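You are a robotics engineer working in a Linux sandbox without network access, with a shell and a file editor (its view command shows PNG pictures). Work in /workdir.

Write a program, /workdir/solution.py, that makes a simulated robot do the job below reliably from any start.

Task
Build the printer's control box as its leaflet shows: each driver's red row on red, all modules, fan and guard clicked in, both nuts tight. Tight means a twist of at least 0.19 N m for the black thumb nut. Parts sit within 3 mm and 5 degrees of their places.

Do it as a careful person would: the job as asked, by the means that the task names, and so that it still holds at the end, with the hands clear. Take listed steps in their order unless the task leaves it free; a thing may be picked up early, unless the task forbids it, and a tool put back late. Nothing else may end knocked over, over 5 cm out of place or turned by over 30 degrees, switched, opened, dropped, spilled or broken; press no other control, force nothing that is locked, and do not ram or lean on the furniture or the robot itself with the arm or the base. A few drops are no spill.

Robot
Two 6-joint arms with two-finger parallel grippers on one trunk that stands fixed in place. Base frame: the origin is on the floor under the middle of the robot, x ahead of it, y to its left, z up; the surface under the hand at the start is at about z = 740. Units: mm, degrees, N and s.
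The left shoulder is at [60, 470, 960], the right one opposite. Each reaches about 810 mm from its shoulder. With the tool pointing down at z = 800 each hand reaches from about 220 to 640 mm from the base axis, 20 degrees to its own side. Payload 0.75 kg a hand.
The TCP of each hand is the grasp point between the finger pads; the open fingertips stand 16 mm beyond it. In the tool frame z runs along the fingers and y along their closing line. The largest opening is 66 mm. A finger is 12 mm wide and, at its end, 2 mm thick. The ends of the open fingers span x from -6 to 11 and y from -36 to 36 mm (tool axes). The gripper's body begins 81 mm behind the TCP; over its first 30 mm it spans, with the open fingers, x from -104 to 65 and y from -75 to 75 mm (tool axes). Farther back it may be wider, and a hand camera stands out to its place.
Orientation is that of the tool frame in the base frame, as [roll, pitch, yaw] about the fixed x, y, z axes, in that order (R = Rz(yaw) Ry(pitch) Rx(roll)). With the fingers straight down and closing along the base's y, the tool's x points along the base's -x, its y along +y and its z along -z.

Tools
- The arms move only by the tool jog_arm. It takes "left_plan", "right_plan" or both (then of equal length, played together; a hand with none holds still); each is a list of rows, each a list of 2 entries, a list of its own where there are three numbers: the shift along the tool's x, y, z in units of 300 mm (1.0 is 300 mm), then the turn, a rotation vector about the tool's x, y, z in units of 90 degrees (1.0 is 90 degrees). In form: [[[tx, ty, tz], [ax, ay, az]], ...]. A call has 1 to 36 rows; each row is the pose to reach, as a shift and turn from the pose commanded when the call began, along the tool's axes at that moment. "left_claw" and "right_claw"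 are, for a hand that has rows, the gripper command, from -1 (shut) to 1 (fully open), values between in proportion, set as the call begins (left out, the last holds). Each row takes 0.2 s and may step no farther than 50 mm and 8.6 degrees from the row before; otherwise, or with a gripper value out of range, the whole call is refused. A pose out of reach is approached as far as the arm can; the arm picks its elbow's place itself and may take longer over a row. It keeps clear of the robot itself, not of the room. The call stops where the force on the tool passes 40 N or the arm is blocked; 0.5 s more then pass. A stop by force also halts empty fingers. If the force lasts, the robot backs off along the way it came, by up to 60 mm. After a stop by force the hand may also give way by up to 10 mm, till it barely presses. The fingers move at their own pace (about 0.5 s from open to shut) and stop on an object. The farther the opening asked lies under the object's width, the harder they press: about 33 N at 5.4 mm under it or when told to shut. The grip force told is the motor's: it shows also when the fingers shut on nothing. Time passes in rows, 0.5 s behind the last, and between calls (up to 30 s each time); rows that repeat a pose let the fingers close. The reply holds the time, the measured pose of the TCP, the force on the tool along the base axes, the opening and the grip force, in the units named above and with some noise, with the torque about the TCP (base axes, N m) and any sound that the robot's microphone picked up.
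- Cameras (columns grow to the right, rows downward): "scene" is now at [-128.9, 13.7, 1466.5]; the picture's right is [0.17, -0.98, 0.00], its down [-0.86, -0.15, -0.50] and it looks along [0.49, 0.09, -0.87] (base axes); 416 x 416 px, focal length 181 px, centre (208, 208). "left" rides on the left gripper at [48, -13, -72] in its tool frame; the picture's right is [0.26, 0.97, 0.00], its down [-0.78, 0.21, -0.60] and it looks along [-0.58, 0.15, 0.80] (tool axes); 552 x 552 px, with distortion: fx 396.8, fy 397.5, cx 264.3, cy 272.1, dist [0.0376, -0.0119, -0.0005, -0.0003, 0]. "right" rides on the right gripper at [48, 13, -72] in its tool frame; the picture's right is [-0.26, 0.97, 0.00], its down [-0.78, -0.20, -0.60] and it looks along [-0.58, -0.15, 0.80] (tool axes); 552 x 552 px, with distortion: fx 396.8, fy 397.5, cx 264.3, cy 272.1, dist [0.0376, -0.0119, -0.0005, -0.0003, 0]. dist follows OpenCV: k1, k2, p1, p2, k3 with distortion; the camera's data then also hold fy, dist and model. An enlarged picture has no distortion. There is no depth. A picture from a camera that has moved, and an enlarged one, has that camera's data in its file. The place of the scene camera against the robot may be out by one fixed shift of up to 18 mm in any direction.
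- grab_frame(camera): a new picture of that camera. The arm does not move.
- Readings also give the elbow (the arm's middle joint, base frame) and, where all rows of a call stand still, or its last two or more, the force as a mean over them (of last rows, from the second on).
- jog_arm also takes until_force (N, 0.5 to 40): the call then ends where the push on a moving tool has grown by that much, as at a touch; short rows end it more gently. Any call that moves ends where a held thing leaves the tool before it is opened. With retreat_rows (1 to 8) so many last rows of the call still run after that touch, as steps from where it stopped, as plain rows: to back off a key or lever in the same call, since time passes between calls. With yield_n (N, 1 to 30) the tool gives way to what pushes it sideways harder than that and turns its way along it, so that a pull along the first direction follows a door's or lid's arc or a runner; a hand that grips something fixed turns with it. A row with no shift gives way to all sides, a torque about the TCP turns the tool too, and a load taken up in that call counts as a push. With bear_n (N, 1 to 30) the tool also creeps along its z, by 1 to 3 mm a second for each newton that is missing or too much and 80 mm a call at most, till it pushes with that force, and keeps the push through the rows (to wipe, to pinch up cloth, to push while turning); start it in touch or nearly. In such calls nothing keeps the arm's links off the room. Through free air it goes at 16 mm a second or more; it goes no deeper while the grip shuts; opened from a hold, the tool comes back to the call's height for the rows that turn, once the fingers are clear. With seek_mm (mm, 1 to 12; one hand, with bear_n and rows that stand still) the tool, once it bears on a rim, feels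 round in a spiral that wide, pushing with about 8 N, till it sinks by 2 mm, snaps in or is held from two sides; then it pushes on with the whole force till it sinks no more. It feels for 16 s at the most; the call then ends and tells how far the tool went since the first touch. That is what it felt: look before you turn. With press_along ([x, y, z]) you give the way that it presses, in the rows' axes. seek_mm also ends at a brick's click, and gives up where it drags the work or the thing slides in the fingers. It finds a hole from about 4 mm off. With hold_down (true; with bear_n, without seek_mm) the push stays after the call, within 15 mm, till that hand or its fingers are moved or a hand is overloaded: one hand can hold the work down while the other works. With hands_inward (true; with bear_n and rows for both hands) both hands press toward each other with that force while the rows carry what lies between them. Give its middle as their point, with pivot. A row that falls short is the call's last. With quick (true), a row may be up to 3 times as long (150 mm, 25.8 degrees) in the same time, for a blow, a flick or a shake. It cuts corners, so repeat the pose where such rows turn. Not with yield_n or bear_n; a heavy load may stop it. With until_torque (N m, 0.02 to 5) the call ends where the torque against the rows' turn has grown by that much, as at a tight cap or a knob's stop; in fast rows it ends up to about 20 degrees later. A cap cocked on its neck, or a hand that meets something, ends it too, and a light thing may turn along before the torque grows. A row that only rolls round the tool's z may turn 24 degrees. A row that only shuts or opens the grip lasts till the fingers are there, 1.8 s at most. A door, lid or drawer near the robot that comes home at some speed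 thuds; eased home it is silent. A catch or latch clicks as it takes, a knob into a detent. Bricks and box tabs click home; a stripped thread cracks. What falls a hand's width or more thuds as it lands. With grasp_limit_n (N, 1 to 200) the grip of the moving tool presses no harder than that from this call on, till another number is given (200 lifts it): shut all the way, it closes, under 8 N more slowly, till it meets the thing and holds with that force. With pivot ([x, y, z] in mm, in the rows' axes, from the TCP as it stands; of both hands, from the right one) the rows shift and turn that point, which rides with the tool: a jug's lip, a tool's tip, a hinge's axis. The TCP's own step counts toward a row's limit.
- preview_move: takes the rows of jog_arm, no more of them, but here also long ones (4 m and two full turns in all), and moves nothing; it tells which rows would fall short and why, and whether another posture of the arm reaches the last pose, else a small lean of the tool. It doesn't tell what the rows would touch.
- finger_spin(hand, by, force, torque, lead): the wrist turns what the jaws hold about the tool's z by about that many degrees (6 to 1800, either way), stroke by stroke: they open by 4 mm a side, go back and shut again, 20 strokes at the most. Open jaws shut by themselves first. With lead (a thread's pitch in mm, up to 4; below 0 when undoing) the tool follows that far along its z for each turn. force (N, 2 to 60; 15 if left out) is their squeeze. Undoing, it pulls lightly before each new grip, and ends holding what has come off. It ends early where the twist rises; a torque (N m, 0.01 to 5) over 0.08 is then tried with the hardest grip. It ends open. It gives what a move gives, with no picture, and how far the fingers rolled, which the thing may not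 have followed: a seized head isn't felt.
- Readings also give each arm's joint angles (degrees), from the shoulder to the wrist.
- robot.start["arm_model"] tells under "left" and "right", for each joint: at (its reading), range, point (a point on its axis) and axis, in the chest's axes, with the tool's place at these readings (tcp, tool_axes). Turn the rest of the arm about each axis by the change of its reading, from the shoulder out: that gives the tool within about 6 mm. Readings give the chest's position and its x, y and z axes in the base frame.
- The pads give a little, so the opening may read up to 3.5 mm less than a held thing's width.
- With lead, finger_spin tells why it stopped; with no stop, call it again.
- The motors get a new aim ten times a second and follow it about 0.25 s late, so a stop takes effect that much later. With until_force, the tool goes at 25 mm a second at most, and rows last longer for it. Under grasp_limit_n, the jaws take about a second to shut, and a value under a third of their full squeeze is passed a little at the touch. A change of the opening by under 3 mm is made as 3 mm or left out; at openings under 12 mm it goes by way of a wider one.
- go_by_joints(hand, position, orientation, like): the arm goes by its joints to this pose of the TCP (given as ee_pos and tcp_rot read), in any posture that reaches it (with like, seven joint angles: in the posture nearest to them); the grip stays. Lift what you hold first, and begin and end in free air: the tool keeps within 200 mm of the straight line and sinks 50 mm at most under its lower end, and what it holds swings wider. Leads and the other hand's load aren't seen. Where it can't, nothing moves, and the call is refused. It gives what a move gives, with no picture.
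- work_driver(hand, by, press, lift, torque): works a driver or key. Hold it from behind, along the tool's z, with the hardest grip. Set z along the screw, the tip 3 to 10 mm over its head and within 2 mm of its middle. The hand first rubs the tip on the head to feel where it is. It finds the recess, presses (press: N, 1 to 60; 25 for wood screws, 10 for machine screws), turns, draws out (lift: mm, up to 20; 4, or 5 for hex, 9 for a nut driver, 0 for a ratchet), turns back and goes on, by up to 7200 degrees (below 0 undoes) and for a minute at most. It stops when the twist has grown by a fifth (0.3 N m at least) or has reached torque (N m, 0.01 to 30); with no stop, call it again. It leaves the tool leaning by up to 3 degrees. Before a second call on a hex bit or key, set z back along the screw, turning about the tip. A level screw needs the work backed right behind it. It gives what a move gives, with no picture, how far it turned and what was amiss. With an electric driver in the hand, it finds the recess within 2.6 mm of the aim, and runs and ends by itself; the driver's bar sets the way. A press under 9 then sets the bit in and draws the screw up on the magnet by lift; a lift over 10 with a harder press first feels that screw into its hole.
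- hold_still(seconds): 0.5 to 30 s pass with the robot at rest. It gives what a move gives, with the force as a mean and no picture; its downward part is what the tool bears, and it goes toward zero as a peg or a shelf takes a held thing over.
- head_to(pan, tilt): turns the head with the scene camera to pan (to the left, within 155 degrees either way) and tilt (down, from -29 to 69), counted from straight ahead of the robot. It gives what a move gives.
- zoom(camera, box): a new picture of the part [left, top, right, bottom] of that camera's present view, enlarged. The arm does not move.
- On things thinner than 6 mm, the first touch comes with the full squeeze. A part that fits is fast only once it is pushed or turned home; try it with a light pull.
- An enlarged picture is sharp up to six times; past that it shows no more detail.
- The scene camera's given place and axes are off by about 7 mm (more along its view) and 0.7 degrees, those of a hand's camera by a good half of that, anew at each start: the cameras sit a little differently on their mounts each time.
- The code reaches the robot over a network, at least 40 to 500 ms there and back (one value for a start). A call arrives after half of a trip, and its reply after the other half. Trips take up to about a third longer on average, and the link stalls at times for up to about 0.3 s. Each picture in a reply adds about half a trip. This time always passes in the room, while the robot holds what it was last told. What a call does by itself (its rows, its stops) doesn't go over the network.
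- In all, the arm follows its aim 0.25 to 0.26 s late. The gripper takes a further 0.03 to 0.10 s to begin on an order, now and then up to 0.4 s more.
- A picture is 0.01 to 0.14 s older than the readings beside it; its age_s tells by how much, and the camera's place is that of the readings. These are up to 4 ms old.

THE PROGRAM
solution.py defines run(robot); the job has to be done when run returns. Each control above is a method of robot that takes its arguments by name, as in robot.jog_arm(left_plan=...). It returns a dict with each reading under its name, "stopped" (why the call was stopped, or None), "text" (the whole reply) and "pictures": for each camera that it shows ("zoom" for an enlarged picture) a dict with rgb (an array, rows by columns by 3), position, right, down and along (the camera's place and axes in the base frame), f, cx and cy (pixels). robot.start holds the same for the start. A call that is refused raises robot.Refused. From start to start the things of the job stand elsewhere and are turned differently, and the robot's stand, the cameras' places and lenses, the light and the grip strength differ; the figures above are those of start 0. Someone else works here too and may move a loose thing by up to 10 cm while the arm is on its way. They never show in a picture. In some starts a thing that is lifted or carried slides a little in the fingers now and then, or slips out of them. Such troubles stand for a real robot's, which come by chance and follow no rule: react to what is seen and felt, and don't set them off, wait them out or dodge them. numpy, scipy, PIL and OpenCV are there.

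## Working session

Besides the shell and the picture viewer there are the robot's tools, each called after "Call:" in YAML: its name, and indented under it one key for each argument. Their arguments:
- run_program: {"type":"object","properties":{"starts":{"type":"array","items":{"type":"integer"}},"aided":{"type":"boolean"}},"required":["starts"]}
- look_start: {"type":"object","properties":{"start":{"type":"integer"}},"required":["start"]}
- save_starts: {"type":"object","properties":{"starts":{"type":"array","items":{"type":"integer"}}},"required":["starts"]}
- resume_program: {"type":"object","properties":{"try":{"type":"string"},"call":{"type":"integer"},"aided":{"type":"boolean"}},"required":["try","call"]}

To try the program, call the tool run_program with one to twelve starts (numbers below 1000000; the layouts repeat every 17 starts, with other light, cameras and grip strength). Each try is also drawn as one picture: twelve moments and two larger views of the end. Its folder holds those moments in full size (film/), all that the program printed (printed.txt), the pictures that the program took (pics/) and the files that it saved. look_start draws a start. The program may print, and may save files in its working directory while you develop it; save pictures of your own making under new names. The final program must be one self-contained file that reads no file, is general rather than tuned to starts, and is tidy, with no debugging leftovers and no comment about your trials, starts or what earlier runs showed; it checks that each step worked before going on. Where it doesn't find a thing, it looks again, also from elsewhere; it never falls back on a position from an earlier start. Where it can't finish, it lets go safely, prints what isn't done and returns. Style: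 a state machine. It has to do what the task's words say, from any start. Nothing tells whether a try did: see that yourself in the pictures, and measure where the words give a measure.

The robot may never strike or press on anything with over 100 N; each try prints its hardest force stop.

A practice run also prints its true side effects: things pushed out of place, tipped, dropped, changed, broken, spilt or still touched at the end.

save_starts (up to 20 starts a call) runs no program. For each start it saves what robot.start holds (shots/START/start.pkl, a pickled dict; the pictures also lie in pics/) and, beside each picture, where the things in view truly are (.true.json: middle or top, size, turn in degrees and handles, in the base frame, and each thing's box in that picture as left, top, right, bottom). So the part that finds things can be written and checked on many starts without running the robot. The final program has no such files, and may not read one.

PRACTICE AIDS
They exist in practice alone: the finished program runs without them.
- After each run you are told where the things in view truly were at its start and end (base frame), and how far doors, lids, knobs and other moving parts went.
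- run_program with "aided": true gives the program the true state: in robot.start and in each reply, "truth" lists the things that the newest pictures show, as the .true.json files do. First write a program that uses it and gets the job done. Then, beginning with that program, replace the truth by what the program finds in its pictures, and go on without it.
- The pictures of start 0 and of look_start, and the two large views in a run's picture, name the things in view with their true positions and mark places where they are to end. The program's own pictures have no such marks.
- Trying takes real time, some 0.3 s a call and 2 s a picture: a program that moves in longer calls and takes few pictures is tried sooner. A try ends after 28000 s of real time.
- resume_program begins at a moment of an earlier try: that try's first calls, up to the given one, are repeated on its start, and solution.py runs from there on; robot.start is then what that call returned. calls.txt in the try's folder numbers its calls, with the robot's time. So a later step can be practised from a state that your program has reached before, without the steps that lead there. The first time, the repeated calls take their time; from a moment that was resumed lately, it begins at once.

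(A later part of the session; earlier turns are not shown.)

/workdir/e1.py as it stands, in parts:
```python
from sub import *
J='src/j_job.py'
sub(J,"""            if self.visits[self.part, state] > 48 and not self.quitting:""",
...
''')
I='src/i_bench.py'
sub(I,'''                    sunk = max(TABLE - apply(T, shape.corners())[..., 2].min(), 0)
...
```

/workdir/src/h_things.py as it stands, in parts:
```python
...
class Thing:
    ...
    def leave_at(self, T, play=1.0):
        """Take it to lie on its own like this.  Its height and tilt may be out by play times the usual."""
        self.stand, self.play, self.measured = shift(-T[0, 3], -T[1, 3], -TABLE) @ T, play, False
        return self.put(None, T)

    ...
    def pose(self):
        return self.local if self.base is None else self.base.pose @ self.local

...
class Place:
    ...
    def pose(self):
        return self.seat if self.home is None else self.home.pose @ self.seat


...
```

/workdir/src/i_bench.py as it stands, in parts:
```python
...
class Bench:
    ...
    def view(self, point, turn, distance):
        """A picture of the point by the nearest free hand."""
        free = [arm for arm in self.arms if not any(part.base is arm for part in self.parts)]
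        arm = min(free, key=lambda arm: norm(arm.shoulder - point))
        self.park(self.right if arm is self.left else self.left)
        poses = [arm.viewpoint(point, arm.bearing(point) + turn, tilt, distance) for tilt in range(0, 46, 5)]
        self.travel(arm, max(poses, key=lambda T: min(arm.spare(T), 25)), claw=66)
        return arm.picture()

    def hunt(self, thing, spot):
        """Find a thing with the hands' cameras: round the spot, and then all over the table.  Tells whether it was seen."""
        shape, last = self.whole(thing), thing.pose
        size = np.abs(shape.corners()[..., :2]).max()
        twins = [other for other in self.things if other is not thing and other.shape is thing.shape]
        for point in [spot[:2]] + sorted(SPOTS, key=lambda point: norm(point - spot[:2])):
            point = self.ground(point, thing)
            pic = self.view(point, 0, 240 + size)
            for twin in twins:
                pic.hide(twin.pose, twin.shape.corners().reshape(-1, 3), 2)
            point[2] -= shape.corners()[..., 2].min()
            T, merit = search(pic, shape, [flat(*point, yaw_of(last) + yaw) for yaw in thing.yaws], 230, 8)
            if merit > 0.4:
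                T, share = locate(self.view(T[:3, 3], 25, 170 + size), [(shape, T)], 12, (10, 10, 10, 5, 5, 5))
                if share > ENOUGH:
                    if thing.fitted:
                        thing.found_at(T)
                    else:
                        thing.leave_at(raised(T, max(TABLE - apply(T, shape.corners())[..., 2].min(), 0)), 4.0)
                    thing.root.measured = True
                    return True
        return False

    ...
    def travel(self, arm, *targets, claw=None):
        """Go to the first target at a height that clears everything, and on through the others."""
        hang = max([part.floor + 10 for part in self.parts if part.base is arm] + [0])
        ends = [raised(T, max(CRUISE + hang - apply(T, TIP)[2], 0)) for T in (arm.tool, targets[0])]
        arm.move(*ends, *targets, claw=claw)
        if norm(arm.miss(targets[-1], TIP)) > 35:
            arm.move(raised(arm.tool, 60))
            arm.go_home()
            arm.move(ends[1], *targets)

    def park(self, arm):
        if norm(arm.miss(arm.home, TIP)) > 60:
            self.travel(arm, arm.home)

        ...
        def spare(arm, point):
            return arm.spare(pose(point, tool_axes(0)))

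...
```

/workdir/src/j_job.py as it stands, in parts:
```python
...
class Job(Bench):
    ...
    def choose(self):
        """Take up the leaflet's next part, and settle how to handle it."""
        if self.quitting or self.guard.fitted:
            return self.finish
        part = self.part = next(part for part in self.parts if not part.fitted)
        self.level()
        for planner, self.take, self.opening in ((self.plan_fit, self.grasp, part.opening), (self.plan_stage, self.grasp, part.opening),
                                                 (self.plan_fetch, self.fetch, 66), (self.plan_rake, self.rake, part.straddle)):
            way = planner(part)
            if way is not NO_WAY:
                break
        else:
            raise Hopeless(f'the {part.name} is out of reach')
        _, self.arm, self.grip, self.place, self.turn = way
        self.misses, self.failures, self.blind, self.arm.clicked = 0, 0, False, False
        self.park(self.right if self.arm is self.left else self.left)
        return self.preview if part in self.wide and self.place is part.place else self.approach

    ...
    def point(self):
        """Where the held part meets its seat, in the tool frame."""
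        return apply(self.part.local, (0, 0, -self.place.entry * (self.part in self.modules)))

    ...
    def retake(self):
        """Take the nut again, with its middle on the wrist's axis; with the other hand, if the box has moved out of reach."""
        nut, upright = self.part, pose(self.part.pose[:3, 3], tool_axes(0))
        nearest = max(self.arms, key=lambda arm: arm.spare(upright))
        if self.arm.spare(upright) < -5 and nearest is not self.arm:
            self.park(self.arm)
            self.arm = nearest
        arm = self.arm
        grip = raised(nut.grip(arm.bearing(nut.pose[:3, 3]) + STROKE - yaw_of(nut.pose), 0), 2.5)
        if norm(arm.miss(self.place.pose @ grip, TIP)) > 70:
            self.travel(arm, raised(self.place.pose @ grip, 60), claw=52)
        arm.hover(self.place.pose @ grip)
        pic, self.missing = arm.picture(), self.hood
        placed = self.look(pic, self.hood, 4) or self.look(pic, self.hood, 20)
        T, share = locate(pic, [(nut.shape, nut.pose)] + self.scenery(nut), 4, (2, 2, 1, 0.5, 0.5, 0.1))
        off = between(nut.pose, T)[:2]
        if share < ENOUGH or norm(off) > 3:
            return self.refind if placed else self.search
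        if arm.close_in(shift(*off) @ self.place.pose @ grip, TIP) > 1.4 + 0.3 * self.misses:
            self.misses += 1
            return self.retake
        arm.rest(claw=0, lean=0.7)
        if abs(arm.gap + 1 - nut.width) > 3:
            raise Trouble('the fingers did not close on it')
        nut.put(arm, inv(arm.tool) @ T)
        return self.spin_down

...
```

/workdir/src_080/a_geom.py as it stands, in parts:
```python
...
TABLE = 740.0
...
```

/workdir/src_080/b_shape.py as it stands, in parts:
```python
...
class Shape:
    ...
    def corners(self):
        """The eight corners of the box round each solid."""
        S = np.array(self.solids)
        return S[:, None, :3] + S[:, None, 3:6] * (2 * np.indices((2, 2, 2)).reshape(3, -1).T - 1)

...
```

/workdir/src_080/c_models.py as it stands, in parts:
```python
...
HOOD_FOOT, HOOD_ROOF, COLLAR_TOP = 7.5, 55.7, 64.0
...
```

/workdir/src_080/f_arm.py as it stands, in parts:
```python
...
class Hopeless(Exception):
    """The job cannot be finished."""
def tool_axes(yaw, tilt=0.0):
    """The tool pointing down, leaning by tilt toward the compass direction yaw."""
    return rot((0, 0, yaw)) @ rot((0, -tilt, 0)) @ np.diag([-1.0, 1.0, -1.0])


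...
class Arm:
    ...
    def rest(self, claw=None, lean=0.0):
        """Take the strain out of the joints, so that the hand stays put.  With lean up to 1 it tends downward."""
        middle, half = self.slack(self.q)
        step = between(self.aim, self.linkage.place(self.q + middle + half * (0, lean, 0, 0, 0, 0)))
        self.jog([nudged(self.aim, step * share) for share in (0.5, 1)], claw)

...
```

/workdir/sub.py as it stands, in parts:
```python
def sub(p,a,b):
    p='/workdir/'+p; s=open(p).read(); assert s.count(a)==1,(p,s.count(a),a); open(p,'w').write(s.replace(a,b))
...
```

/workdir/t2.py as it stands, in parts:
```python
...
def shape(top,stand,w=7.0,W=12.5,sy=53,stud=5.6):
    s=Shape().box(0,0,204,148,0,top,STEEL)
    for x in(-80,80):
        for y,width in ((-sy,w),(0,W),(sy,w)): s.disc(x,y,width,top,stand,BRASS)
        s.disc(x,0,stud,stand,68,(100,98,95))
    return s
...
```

```bash
cd /workdir && cat > e2.py <<'EOF'
from sub import *
J='src/j_job.py'
sub(J,'''        part = self.part
        if not self.hunt(part.leave_at(part.pose), part.pose[:3, 3]):
            raise Hopeless(f'the {part.name} is lost')
        if part in self.nuts and part.pose[2, 3] > TABLE + HOOD_ROOF:
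            self.hunt(self.hood, self.hood.pose[:3, 3])
''','''        part = self.part.leave_at(self.part.pose)
        if part in self.nuts:
            self.hunt(self.hood, self.hood.pose[:3, 3])
        if not self.hunt(part, part.pose[:3, 3]):
            raise Hopeless(f'the {part.name} is lost')
''')
I='src/i_bench.py'
sub(I,'''            point[2] -= shape.corners()[..., 2].min()
''','''            point[2] = last[2, 3] if thing.fitted else point[2] - shape.corners()[..., 2].min()
''')
EOF
python e2.py; cat >> hooks.py <<'EOF'
    for t in j.things:
        if not hasattr(t,'fitted'): t.fitted=False
EOF
tail -5 hooks.py; grep "== state" runs/080_start166/log.txt | sed -n '/call 7[89]/p;/call 8[0-2]/p' | head -20; ./B 080_start166 814 "UNTIL=lambda j,n: n=='choose' and j.nuts[1].fitted"
```

```text
    for t in j.modules: t.yaws=range(-180,181,15)
    for t in j.modules[-2:]: t.shape=TERMINAL
    j.things[0].shape=stand_shape(); j.fan.floor=12.5
    for t in j.things:
        if not hasattr(t,'fitted'): t.fitted=False
== state offer at call 790
== state screw at call 796
== state offer at call 802
== state recover at call 803
== state recover at call 808
== state recover at call 811
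== state refind at call 814
== state choose at call 820
== state approach at call 820
```

Call:
resume_program:
  try: "080_start166"
  call: 814

```text
start 166: the program ran to its end; ended at 1755 s after 115 calls; force stops 7, the hardest at 42 N; side effects: none; picture: runs/081_start166/film.png
truly, at the start (base frame, mm): steel base plate middle [479.0, 66.0, 775.0], turned -83.0 degrees; main board middle [373.0, 297.0, 766.0], turned -94.0 degrees; vented hood middle [642.0, 315.0, 772.0], turned -90.0 degrees; motor driver middle [503.0, -172.0, 761.0], turned -116.0 degrees; motor driver middle [486.0, -208.0, 761.0], turned -116.0 degrees; motor driver middle [468.0, -244.0, 761.0], turned -116.0 degrees; motor driver middle [427.0, -224.0, 761.0], turned -116.0 degrees; radio module middle [479.0, -116.0, 757.0], turned -116.0 degrees; heat sink middle [462.0, -152.0, 758.0], turned -116.0 degrees; heater relay middle [444.0, -188.0, 759.0], turned -116.0 degrees; terminal block middle [438.0, -96.0, 759.0], turned -116.0 degrees; cooling fan middle [615.0, 118.0, 750.0], turned -81.0 degrees; fan guard middle [621.0, 33.0, 745.0], turned -110.0 degrees; poppy pane middle [433.0, -430.0, 792.0], turned -90.0 degrees; poppy pane middle [469.0, -430.0, 792.0], turned -90.0 degrees; poppy pane middle [505.0, -430.0, 792.0], turned -90.0 degrees
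truly, at the end (base frame, mm): steel base plate middle [309.0, 40.0, 775.0], turned -82.0 degrees; main board middle [309.0, 39.0, 770.0], turned -82.0 degrees; vented hood middle [308.0, 39.0, 780.0], turned -82.0 degrees; radio module middle [303.0, 80.0, 769.0], turned -82.0 degrees; heat sink middle [309.0, 39.0, 771.0], turned -82.0 degrees; terminal block middle [258.0, 94.0, 772.0], turned -83.0 degrees; cooling fan middle [615.0, 118.0, 750.0], turned -81.0 degrees; fan guard middle [621.0, 33.0, 745.0], turned -110.0 degrees; black thumb nut middle [320.0, -39.0, 816.0], turned 2.0 degrees; black thumb nut middle [298.0, 119.0, 810.0], turned 117.0 degrees; poppy pane middle [433.0, -430.0, 792.0], turned -90.0 degrees; poppy pane middle [469.0, -430.0, 792.0], turned -90.0 degrees; poppy pane middle [505.0, -430.0, 792.0], turned -90.0 degrees; lantern base middle [485.0, -590.0, 760.0], turned -90.0 degrees; panel rack middle [485.0, -430.0, 750.0], turned -90.0 degrees; poppy pane middle [537.0, -430.0, 792.0], turned -90.0 degrees
c827 right nut: the left arm was stopped in row 20 (left hand): the force on the tool passed its limit at 42 N (the readings are from after the stop) (hand on the other arm); the commanded pose is now the measured one
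c837 right nut: the left arm was stopped in row 27 (left hand): the force on the tool passed its limit at 40 N (the readings are from after the stop) (hand on the other arm); the commanded pose is now the measured one
c847 right nut: the left arm was stopped in row 29 (left hand): the force on the tool passed its limit at 40 N (the readings are from after the stop) (hand on the other arm); the commanded pose is now the measured one
c854 right nut: the left arm was stopped in row 9 (left hand): the force on the tool passed its limit at 40 N (the readings are from after the stop) (hand on the other arm); the commanded pose is now the measured one
c863 right nut: it found no way there; nothing moved
c872 right nut: it found no way there; nothing moved
c880 right nut: the left arm was stopped in row 4 (left hand): the force on the tool passed its limit at 40 N (the readings are from after the stop) (hand on the other arm); the commanded pose is now the measured one
c894 right nut: the fingers did not close on it
c908 right nut: the left arm did not get there
c922 right nut: the left arm did not get there
c922 Giving up: the right nut has had too many tries.
c929 Not done: right nut, fan, fan guard.
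done 287s
```

```bash
cd /workdir && head -90 runs/081_start166/log.txt | cut -c1-220
```

```text
== state refind at call 814
-- refind right nut  
 c815 l move err [-0.67 -0.7   0.13 -0.03 -0.29  0.05] F[  5. -12.   1.] gap 66.1/0
   v0 c816 search doubt 5 share 0.68 moved [ 2.35 -0.79 -1.6  -0.45 -0.68 -0.37] 0.2s
   v1 c816 search doubt 5 share 0.68 moved [ 0.53 -1.04 -0.34 -0.42 -0.71 -6.76] 0.1s
   v2 c816 search doubt 5 share 0.08 moved [ 0.24  1.08  1.96  0.57 -0.87  0.98] 0.1s
   v3 c816 search doubt 5 share 0.12 moved [  1.09   2.12 -10.57   6.14   2.    -1.05] 0.1s
   v4 c816 search doubt 5 share 0.12 moved [ 1.16  1.22 -3.36 -0.1  -1.9  -1.21] 0.1s
   v5 c816 search doubt 5 share 0.07 moved [-1.23 -1.63 -2.29 -1.83  1.12 -0.36] 0.1s
   search merit 0.74 (array([308.07,  39.72, 746.79]), -82, 1) 1.7s
 c817 l move err [ 0.23 -0.05  2.2  -0.49 -0.3   0.11] F[-5. 11. -0.] gap 66.1/0
   v6 c818 hunt doubt 12 share 0.64 moved [-0.33  0.5   0.69  0.25  0.56  0.07] 0.3s
 c819 l move err [-2.23 -1.41 -0.87 -0.15  0.08 -0.04] F[-5. -4. -8.] gap 66.1/0
 c820 r move err [ 1.08  1.29  2.49 -0.12 -0.43  0.13] F[ -6. -14.  -4.] gap 66.1/0
   v7 c821 search doubt 5 share 0.75 moved [-0.37 -0.52  3.43  2.01 -2.57 -0.55] 0.2s
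   search merit 0.67 (array([318.91, -38.35, 809.91]), -179, 3) 0.4s
 c822 r move err [-2.5  -3.18 -3.22 -0.49  0.13 -0.16] F[0. 2. 5.] gap 66.1/0
   v8 c823 hunt doubt 12 share 0.69 moved [-0.4   0.56 -1.36  0.29  0.71  5.31] 0.3s
== state regrip at call 823
-- regrip right nut  
 c824 l rest  F[1. 2. 2.] gap 66.1/0
 c825 l claw 52 F[5. 1. 5.] gap 52.1/0
 c826 l roll -168.8585194404861 q 150.3 twist -0.03 F[3. 3. 5.] gap 52.1/0
== state retake at call 826
-- retake right nut  
   <827 jog_arm> left hand out of reach, approached as far as the arm can: row 19 (row 19: the arm would meet the other arm; short by 14.0 mm and 2.0 degrees) | stopped in row 20 (left hand): the force on the tool passed
 c827 l move err [  4.66 137.15  45.94   1.63  -1.02  24.17] F[ 8. -8.  5.] gap 52.1/0
TROUBLE right nut: the left arm was stopped in row 20 (left hand): the force on the tool passed its limit at 42 N (the readings are from after the stop) (hand on the other arm); the commanded pose is now the measured one
== state recover at call 827
-- recover right nut  
 c828 l rest  F[ 5. -3. -4.] gap 52.1/0
 c829 l claw 39.4 F[ 7. -4. -3.] gap 38.8/0
 c830 l move err [-5.13 -0.7   9.81 -1.27 -0.64 -0.8 ] F[ 1. -0. -7.] gap 38.8/0
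== state regrip at call 830
-- regrip right nut  
 c831 l rest  F[-4.  6. -5.] gap 38.8/0
 c832 l claw 52 F[-2.  4. -4.] gap 52.1/0
 c833 l roll 14.922507025778572 q 150.2 twist 0.01 F[-5.  6. -4.] gap 52.1/0
== state retake at call 833
-- retake right nut  
   <834 jog_arm> left hand out of reach, approached as far as the arm can: row 6 (row 6: the arm would meet the other arm; short by 15.0 mm and 1.0 degrees)
 c834 l move err [ 5.32 98.86 82.48 -0.41 -2.26  7.81] F[-7. 26.  6.] gap 52.5/1
 c835 l move err [-4.81 -3.05 -9.95  0.56  0.73 -1.53] F[ -6.  18. -10.] gap 52.1/1
   <837 jog_arm> left hand out of reach, approached as far as the arm can: row 26 (row 26: the arm would meet the other arm; short by 10.0 mm and 1.0 degrees) | stopped in row 27 (left hand): the force on the tool passed
 c837 l move err [ -0.97 102.82  37.89   1.24  -0.75  -8.63] F[-3.  5. -2.] gap 52.1/0
TROUBLE right nut: the left arm was stopped in row 27 (left hand): the force on the tool passed its limit at 40 N (the readings are from after the stop) (hand on the other arm); the commanded pose is now the measured one
== state recover at call 837
-- recover right nut  
 c838 l rest  F[-0.  4. -6.] gap 52.1/0
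 c839 l claw 39.4 F[ 3. -4. -3.] gap 38.8/0
 c840 l move err [ 2.77  6.16 -5.03  0.8   0.33  1.  ] F[  4.   1. -16.] gap 38.8/0
== state regrip at call 840
-- regrip right nut  
 c841 l rest  F[ -3.   8. -12.] gap 38.8/0
 c842 l claw 52 F[ -1.   6. -10.] gap 51.8/0
 c843 l roll -14.785135156665035 q 149.5 twist -0.02 F[ 1. -2. -6.] gap 51.8/0
== state retake at call 843
-- retake right nut  
   <844 jog_arm> left hand out of reach, approached as far as the arm can: row 5 (row 5: the arm would meet the other arm; short by 5.0 mm and 0.0 degrees)
 c844 l move err [10.94 84.08 87.61 -1.05 -2.63  6.73] F[-8. 28.  0.] gap 52.1/1
 c845 l move err [-4.48 -5.56 -7.91  0.26  1.12 -1.45] F[-10.  23. -11.] gap 51.8/0
   <847 jog_arm> left hand out of reach, approached as far as the arm can: row 29 (row 29: the arm would meet the other arm; short by 4.0 mm and 1.0 degrees) | stopped in row 29 (left hand): the force on the tool passed 
 c847 l move err [ 3.53 75.52 23.45  1.82 -0.47 -0.44] F[ 7. -9.  4.] gap 51.8/0
TROUBLE right nut: the left arm was stopped in row 29 (left hand): the force on the tool passed its limit at 40 N (the readings are from after the stop) (hand on the other arm); the commanded pose is now the measured one
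== state recover at call 847
-- recover right nut  
 c848 l rest  F[ 2. -4. -5.] gap 51.8/0
 c849 l claw 39.4 F[ 3. -3. -5.] gap 39.9/0
 c850 l move err [-0.94  1.05 16.56 -1.94 -1.21 -0.49] F[ 1. -0. -8.] gap 39.9/0
== state regrip at call 850
-- regrip right nut  
 c851 l rest  F[ 0. -3. -0.] gap 39.9/0
 c852 l claw 52 F[-2.  1. -2.] gap 51.8/0
 c853 l roll -7.007044443294831 q 150.1 twist -0.02 F[ 3. -4.  0.] gap 51.8/0
== state retake at call 853
-- retake right nut  
   <854 jog_arm> left hand out of reach, approached as far as the arm can: row 8 (row 8: the arm would meet the other arm; short by 10.0 mm and 0.0 degrees) | stopped in row 9 (left hand): the force on the tool passed it
 c854 l move err [21.6  22.51 40.33 -1.43 -2.03  6.33] F[ 12. -20.   5.] gap 51.8/0
TROUBLE right nut: the left arm was stopped in row 9 (left hand): the force on the tool passed its limit at 40 N (the readings are from after the stop) (hand on the other arm); the commanded pose is now the measured one
== state recover at call 854
-- recover right nut  
 c855 l rest  F[ 13. -22.   2.] gap 48.6/0
 c856 l claw 39.4 F[ 13. -23.   2.] gap 39.5/0
 c857 l move err [-0.54  1.66  3.88 -0.39 -0.21  0.1 ] F[-6. 11. -6.] gap 39.5/0
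== state regrip at call 857
-- regrip right nut  
 c858 l rest  F[ 1. -2. -4.] gap 39.5/0
 c859 l claw 52 F[ 1. -2. -4.] gap 51.8/0
 c860 l roll 2.039704320705397 q 150.0 twist 0.05 F[  8. -17.   4.] gap 51.8/0
== state retake at call 860
```

View /workdir/runs/081_start166/film.png

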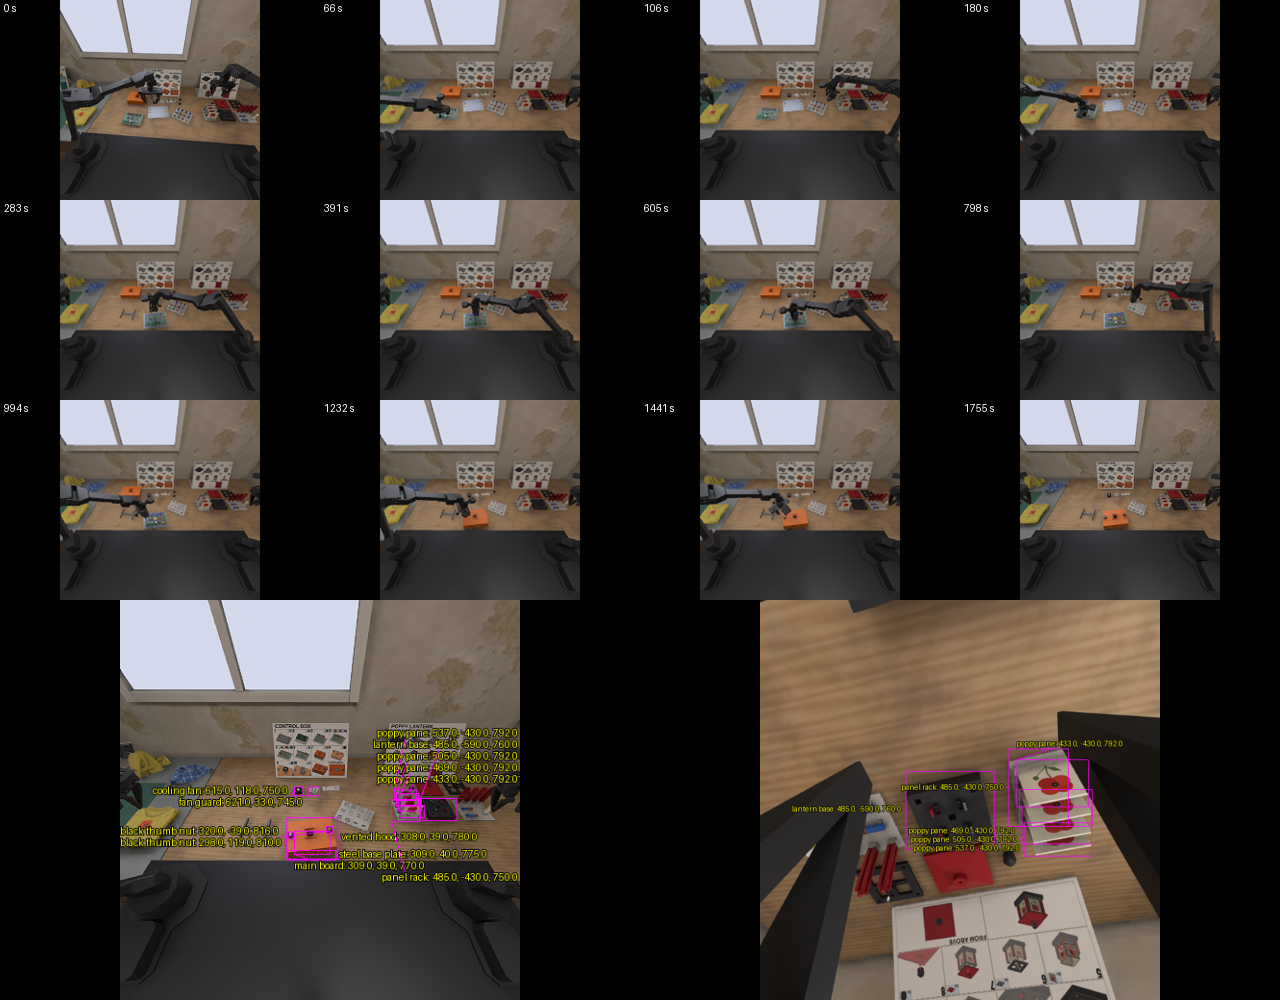

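```bash
cd /workdir && cat > e3.py <<'EOF'
from sub import *
J='src/j_job.py'; I='src/i_bench.py'
sub(J,'''        self.park(self.right if self.arm is self.left else self.left)
''','')
sub(J,'''        nut, upright = self.part, pose(self.part.pose[:3, 3], tool_axes(0))
        nearest = max(self.arms, key=lambda arm: arm.spare(upright))
        if self.arm.spare(upright) < -5 and nearest is not self.arm:
            self.park(self.arm)
            self.arm = nearest
        arm = self.arm
''','''        upright = pose(self.part.pose[:3, 3], tool_axes(0))
        if self.arm.spare(upright) < -5:
            self.arm = max(self.arms, key=lambda arm: arm.spare(upright))
        arm, nut = self.arm, self.part
''')
sub(I,'''        self.park(self.right if arm is self.left else self.left)
''','')
sub(I,'''        """Go to the first target at a height that clears everything, and on through the others."""
''','''        """With the other arm out of the way, go to the first target at a height that clears everything, and on through the rest."""
        if targets[0] is not arm.home:
            self.park(self.right if arm is self.left else self.left)
''')
EOF
python e3.py; grep -n "self.park\|self.travel" src/*.py; ./B 080_start166 814 "
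def PATCH(j):
    global _sp
    _sp=j.left.spare
    def sp(T):
        return -20 if j.part.turned>1000 and sys._getframe(1).f_code.co_name in('retake','<lambda>') and not j.part.fitted else _sp(T)
    Arm._spare=Arm.spare
    def spare(s,T):
        f=sys._getframe(1)
        if f.f_code.co_name=='<lambda>': f=f.f_back
        return -20 if s.name=='left' and j.part.turned>1000 and f.f_code.co_name=='retake' else Arm._spare(s,T)
    Arm.spare=spare
"
```

```text
src/i_bench.py:142:        self.travel(arm, max(poses, key=lambda T: min(arm.spare(T), 25)), claw=66)
src/i_bench.py:191:            self.park(arm)
src/i_bench.py:201:            self.park(self.right if arm is self.left else self.left)
src/i_bench.py:212:            self.travel(arm, arm.home)
src/j_job.py:70:        self.travel(arm, arm.vantage(raised(seat @ spin(self.turn) @ self.grip, 30), seat[:3, 3]), claw=66)
src/j_job.py:79:        self.travel(arm, arm.vantage(raised(part.pose @ self.grip, depth), part.pose[:3, 3]), claw=self.opening)
src/j_job.py:123:            self.park(arm)
src/j_job.py:247:            self.travel(self.arm, self.arm.slant(self.target(), 60))
src/j_job.py:250:        self.travel(self.arm, self.arm.vantage(self.target(), seat, (seat + home) / 2))
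src/j_job.py:412:            self.travel(arm, raised(self.place.pose @ grip, 60), claw=52)
src/j_job.py:472:            self.park(arm)
```

Call:
resume_program:
  try: "080_start166"
  call: 814

```text
start 166: the program ran to its end; ended at 2038 s after 211 calls; force stops 0; side effects: none; picture: runs/082_start166/film.png
truly, at the start (base frame, mm): steel base plate middle [479.0, 66.0, 775.0], turned -83.0 degrees; main board middle [373.0, 297.0, 766.0], turned -94.0 degrees; vented hood middle [642.0, 315.0, 772.0], turned -90.0 degrees; motor driver middle [503.0, -172.0, 761.0], turned -116.0 degrees; motor driver middle [486.0, -208.0, 761.0], turned -116.0 degrees; motor driver middle [468.0, -244.0, 761.0], turned -116.0 degrees; motor driver middle [427.0, -224.0, 761.0], turned -116.0 degrees; radio module middle [479.0, -116.0, 757.0], turned -116.0 degrees; heat sink middle [462.0, -152.0, 758.0], turned -116.0 degrees; heater relay middle [444.0, -188.0, 759.0], turned -116.0 degrees; terminal block middle [438.0, -96.0, 759.0], turned -116.0 degrees; cooling fan middle [615.0, 118.0, 750.0], turned -81.0 degrees; fan guard middle [621.0, 33.0, 745.0], turned -110.0 degrees; poppy pane middle [433.0, -430.0, 792.0], turned -90.0 degrees; poppy pane middle [469.0, -430.0, 792.0], turned -90.0 degrees; poppy pane middle [505.0, -430.0, 792.0], turned -90.0 degrees
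truly, at the end (base frame, mm): steel base plate middle [304.0, 37.0, 775.0], turned -86.0 degrees; main board middle [303.0, 36.0, 770.0], turned -85.0 degrees; vented hood middle [303.0, 36.0, 780.0], turned -86.0 degrees; radio module middle [300.0, 77.0, 769.0], turned -85.0 degrees; heat sink middle [303.0, 36.0, 771.0], turned -85.0 degrees; cooling fan middle [303.0, 36.0, 813.0], turned -85.0 degrees; fan guard middle [303.0, 36.0, 821.0], turned 95.0 degrees; black thumb nut middle [310.0, -43.0, 810.0], turned 105.0 degrees; black thumb nut middle [298.0, 116.0, 810.0], turned 113.0 degrees; poppy pane middle [433.0, -430.0, 792.0], turned -90.0 degrees; poppy pane middle [469.0, -430.0, 792.0], turned -90.0 degrees; poppy pane middle [505.0, -430.0, 792.0], turned -90.0 degrees; lantern base middle [485.0, -590.0, 760.0], turned -90.0 degrees; board rest middle [373.0, 297.0, 747.0], turned -94.0 degrees; panel rack middle [485.0, -430.0, 750.0], turned -90.0 degrees; poppy pane middle [537.0, -430.0, 792.0], turned -90.0 degrees
c1025 The control box is built.
done 1266s
```

```bash
cd /workdir && grep -v " slide \|^==\| v[0-9]" runs/082_start166/log.txt | sed -n '1,110p' | cut -c1-150
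```

```text
-- refind right nut  
 c815 l move err [-0.67 -0.7   0.13 -0.03 -0.29  0.05] F[  5. -12.   1.] gap 66.1/0
   search merit 0.73 (array([308.07,  39.74, 746.81]), -82, 1) 1.9s
 c817 l move err [-0.06 -0.27  2.3  -0.37 -0.14  0.01] F[-6. 12. -0.] gap 66.1/0
 c819 l move err [-3.02 -1.22  0.03 -0.15  0.08  0.06] F[-4. -3. -7.] gap 66.1/0
 c820 r move err [ 0.38  0.78  3.27 -0.11 -0.43  0.33] F[ -7. -14.  -4.] gap 66.1/0
   search merit 0.65 (array([318.46, -38.09, 809.68]), -169, 3) 0.5s
 c822 r move err [-0.02 -0.22 -0.13 -0.11 -0.11  0.08] F[-1. -0.  4.] gap 66.1/0
-- regrip right nut  
 c824 l rest  F[1. 2. 2.] gap 66.1/0
 c825 l claw 52 F[-1.  1. -0.] gap 52.1/0
 c826 l roll -168.78681220894686 q 150.1 twist -0.03 F[1. 2. 4.] gap 52.1/0
-- retake right nut  
 c827 r move err [-0.39 -1.71 -0.32  0.4  -0.34  0.27] F[-4.  2. -7.] gap 66.1/0
 c828 l move err [ 1.04  0.59 -1.31  0.18 -0.02 -0.03] F[-10.  22.  -2.] gap 52.1/0
 c829 l move err [-0.15 -1.93  0.36 -0.31  0.13 -0.12] F[-9. 19.  2.] gap 52.1/0
 c834 l close_in miss [-0.02 -0.41  0.02] askew [-0.51 -0.14 -0.02] F[-7. 14.  2.] gap 52.1/0
 c835 l rest  F[-1.  2.  2.] gap 24.8/29
-- spin_down right nut  
 c836 l roll 297.8648489426608 proud [-0.8  -1.32  4.29] q -149.9 twist 0.05 F[  7. -16.   7.] gap 24.5/29
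-- regrip right nut  
 c837 l rest  proud [-0.92 -1.51  4.39] F[-1.  2. -4.] gap 24.5/29
 c838 l claw 52 proud [-2.03 -2.23  4.5 ] F[-2.  4. -2.] gap 51.4/0
 c839 l roll -299.9745964826566 q 149.9 twist -0.03 F[ 3. -7. -1.] gap 51.4/0
-- retake right nut  
 c840 l move err [-1.78  0.95  1.42  0.12  0.21  0.15] F[-7. 16.  1.] gap 51.4/0
 c845 l close_in miss [ 0.51 -0.12 -0.31] askew [0.23 0.3  0.88] F[-8. 16.  2.] gap 51.4/0
 c846 l rest  F[-9. 19.  1.] gap 24.5/29
-- spin_down right nut  
 c847 l roll 298.1650218409949 proud [-0.06  0.24  3.54] q -149.5 twist 0.05 F[-8. 15.  0.] gap 24.5/29
-- regrip right nut  
 c848 l rest  proud [0.02 0.21 3.55] F[-1.  1.  0.] gap 24.5/28
 c849 l claw 52 proud [0.47 0.48 3.74] F[-3.  4. -2.] gap 52.5/0
 c850 l roll -299.56083900033053 q 149.8 twist -0.03 F[-1.  4. -2.] gap 52.5/0
-- retake right nut  
 c851 l move err [ 0.5  -0.76 -1.58 -0.22 -0.15  0.12] F[-9. 18.  0.] gap 52.5/0
 c856 l close_in miss [-0.24 -0.26 -2.12] askew [-0.41 -0.27  0.11] F[-2.  8.  4.] gap 52.5/0
 c857 l rest  F[ 2. -4.  3.] gap 24.1/29
-- spin_down right nut  
 c858 l roll 298.12330574980604 proud [-0.64 -1.34  2.91] q -149.7 twist 0.08 F[ 0. -4.  6.] gap 24.1/30
-- regrip right nut  
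 c859 l rest  proud [-0.91 -1.62  3.21] F[-11.  21.  -7.] gap 24.1/29
 c860 l claw 52 proud [-0.9  -1.3   4.61] F[-3.  7. -1.] gap 52.1/0
 c861 l roll -299.73908746548886 q 149.9 twist -0.07 F[ 4. -6.  1.] gap 52.1/0
-- retake right nut  
 c862 l move err [ 0.38  0.6   0.87  0.21 -0.02  0.14] F[-9. 18.  1.] gap 52.1/0
 c867 l close_in miss [ 0.36  0.37 -0.25] askew [-0.13 -0.15  0.95] F[ 3. -3.  3.] gap 52.1/0
 c868 l rest  F[ 3. -5.  5.] gap 24.1/29
-- spin_down right nut  
 c869 l roll 298.3309668368013 proud [0.07 0.45 2.56] q -149.7 twist 0.03 F[-1.  3.  3.] gap 24.1/29
-- regrip right nut  
 c870 l rest  proud [-0.11  0.31  2.67] F[-4.  9. -5.] gap 24.1/29
 c871 l claw 52 proud [0.46 0.56 2.66] F[ 1. -5. -0.] gap 52.1/0
 c872 l roll -299.79251205120977 q 150.0 twist 0.01 F[-6. 12. -3.] gap 52.1/0
-- retake right nut  
 c874 l move err [-1.23  0.29  2.13  0.15  0.18  0.06] F[-5. -4. -6.] gap 52.1/0
 c876 r move err [ 1.46  2.42  1.49 -0.3  -0.02  0.07] F[-4. -8.  1.] gap 52.1/0
 c877 r move err [-1.4  -0.14 -6.2  -0.27  0.32  0.07] F[ -8. -12.   2.] gap 52.1/0
 c882 r close_in miss [0.15 1.84 2.32] askew [ 0.71 -0.04  0.33] F[ -6. -11.   2.] gap 52.1/0
 c883 r rest  F[-2. -3.  3.] gap 24.1/29
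-- spin_down right nut  
 c884 r roll 298.8866864433967 proud [ 1.49 -2.44  1.31] q 149.1 twist 0.12 F[-3. -3.  6.] gap 24.1/29
-- regrip right nut  
 c885 r rest  proud [ 1.61 -2.48  1.42] F[-3. -4. -2.] gap 24.1/29
 c886 r claw 52 proud [ 1.64 -2.25  1.51] F[-2. -2. -2.] gap 52.1/0
 c887 r roll -299.37019762982425 q -150.0 twist -0.02 F[ 4.  5. -2.] gap 52.1/0
-- retake right nut  
 c888 r move err [ 1.67  0.18  0.55  0.11 -0.13 -0.04] F[ -6. -12.   2.] gap 52.1/0
 c893 r close_in miss [0.79 1.52 0.74] askew [ 0.5  -0.52  0.71] F[-0. -2.  4.] gap 52.1/0
 c894 r rest  F[-3. -6.  1.] gap 24.5/29
-- spin_down right nut  
 c895 r roll 298.50229915270984 proud [ 1.46 -1.95  0.68] q 149.8 twist 0.09 F[-2. -6.  8.] gap 24.1/29
-- regrip right nut  
 c896 r rest  proud [ 1.54 -2.09  0.68] F[-5. -7. -5.] gap 24.1/29
 c897 r claw 52 proud [ 1.56 -1.96  0.77] F[ 0.  0. -1.] gap 52.1/0
 c898 r roll -299.79623587556443 q -149.7 twist -0.04 F[-0. -0. -1.] gap 52.1/0
-- retake right nut  
 c899 r move err [-1.58  0.4  -0.65 -0.05  0.09 -0.3 ] F[ -7. -12.   2.] gap 52.1/0
 c904 r close_in miss [1.33 1.78 1.63] askew [0.04 0.23 0.54] F[ -6. -11.   2.] gap 52.1/0
-- retake right nut  
 c905 r move err [ 2.56 -0.68  0.72  0.03  0.11  0.23] F[ -6. -12.   2.] gap 52.1/0
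 c910 r close_in miss [-0.25  1.89  0.69] askew [-0.02 -0.01  0.19] F[ -6. -11.   3.] gap 52.1/0
 c911 r rest  F[3. 4. 3.] gap 24.5/28
-- spin_down right nut  
   <912 jog_arm> stopped in row 27 (right hand): the torque grew by the amount asked; the commanded pose is now the measured one
 c912 r roll 298.8714055107659 proud [ 0.69 -1.15 -0.01] q 102.4 twist -0.15 F[-5. -8. -4.] gap 24.5/30
-- tighten right nut  
 c913 r roll 2 proud [ 0.66 -1.17 -0.  ] q 102.3 twist 0.20 F[0. 1. 1.] gap 24.5/29
 c914 r roll 2 proud [ 0.68 -1.06 -0.02] q 104.5 twist 0.26 F[1. 2. 2.] gap 24.5/29
 c915 r roll 2 proud [ 0.62 -1.15 -0.01] q 106.3 twist 0.20 F[ 5. 10.  3.] gap 24.5/29
 c916 r roll 2 proud [ 0.69 -1.22 -0.01] q 108.8 twist 0.19 F[-1. -4. -3.] gap 24.5/29
 c917 r roll 2 proud [ 0.64 -1.21 -0.01] q 110.2 twist 0.31 F[-0. -2. -3.] gap 24.5/29
 c918 r roll 2 proud [ 0.61 -1.04 -0.01] q 112.6 twist 0.23 F[4. 6. 4.] gap 24.5/28
 c919 r roll 2 proud [ 0.7  -1.15 -0.01] q 114.2 twist 0.35 F[ 0. -1.  0.] gap 24.5/29
 c920 r roll 2 proud [ 0.63 -1.2  -0.01] q 115.9 twist 0.31 F[3. 4. 2.] gap 24.5/29
-- regrip right nut  
 c921 r rest  proud [ 0.61 -1.16 -0.  ] F[ 5. 11. -6.] gap 24.5/29
 c922 r claw 52 proud [ 0.64 -1.46  0.79] F[-2. -2. -6.] gap 52.5/0
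 c923 r roll -265.34344192990596 q -150.1 twist -0.04 F[ 2.  4. -6.] gap 52.5/0
-- retake right nut  
 c924 r move err [ 1.39  5.31 10.76  1.16 -0.6   0.74] F[ -7. -13.   2.] gap 52.5/0
 c929 r close_in miss [-0.6   0.42  1.53] askew [ 1.14 -0.89  1.19] F[ -7. -14.   0.] gap 52.5/0
 c930 r rest  F[ 6. 11.  8.] gap 24.5/29
-- spin_down right nut  
   <931 jog_arm> stopped in row 2 (right hand): the torque grew by the amount asked; the commanded pose is now the measured one
 c931 r roll 299.57695712768736 proud [-0.19 -0.56  0.12] q -147.6 twist -0.17 F[-1. -1.  1.] gap 24.5/29
-- tighten right nut  
 c932 r roll 2 proud [-0.12 -0.48  0.12] q -147.8 twist 0.17 F[0. 2. 2.] gap 24.5/29
 c933 r roll 2 proud [-0.19 -0.55  0.12] q -146.2 twist 0.33 F[4. 4. 1.] gap 24.5/29
 c934 r roll 2 proud [-0.19 -0.54  0.12] q -144.3 twist 0.37 F[ 0.  2. -0.] gap 24.5/29
```

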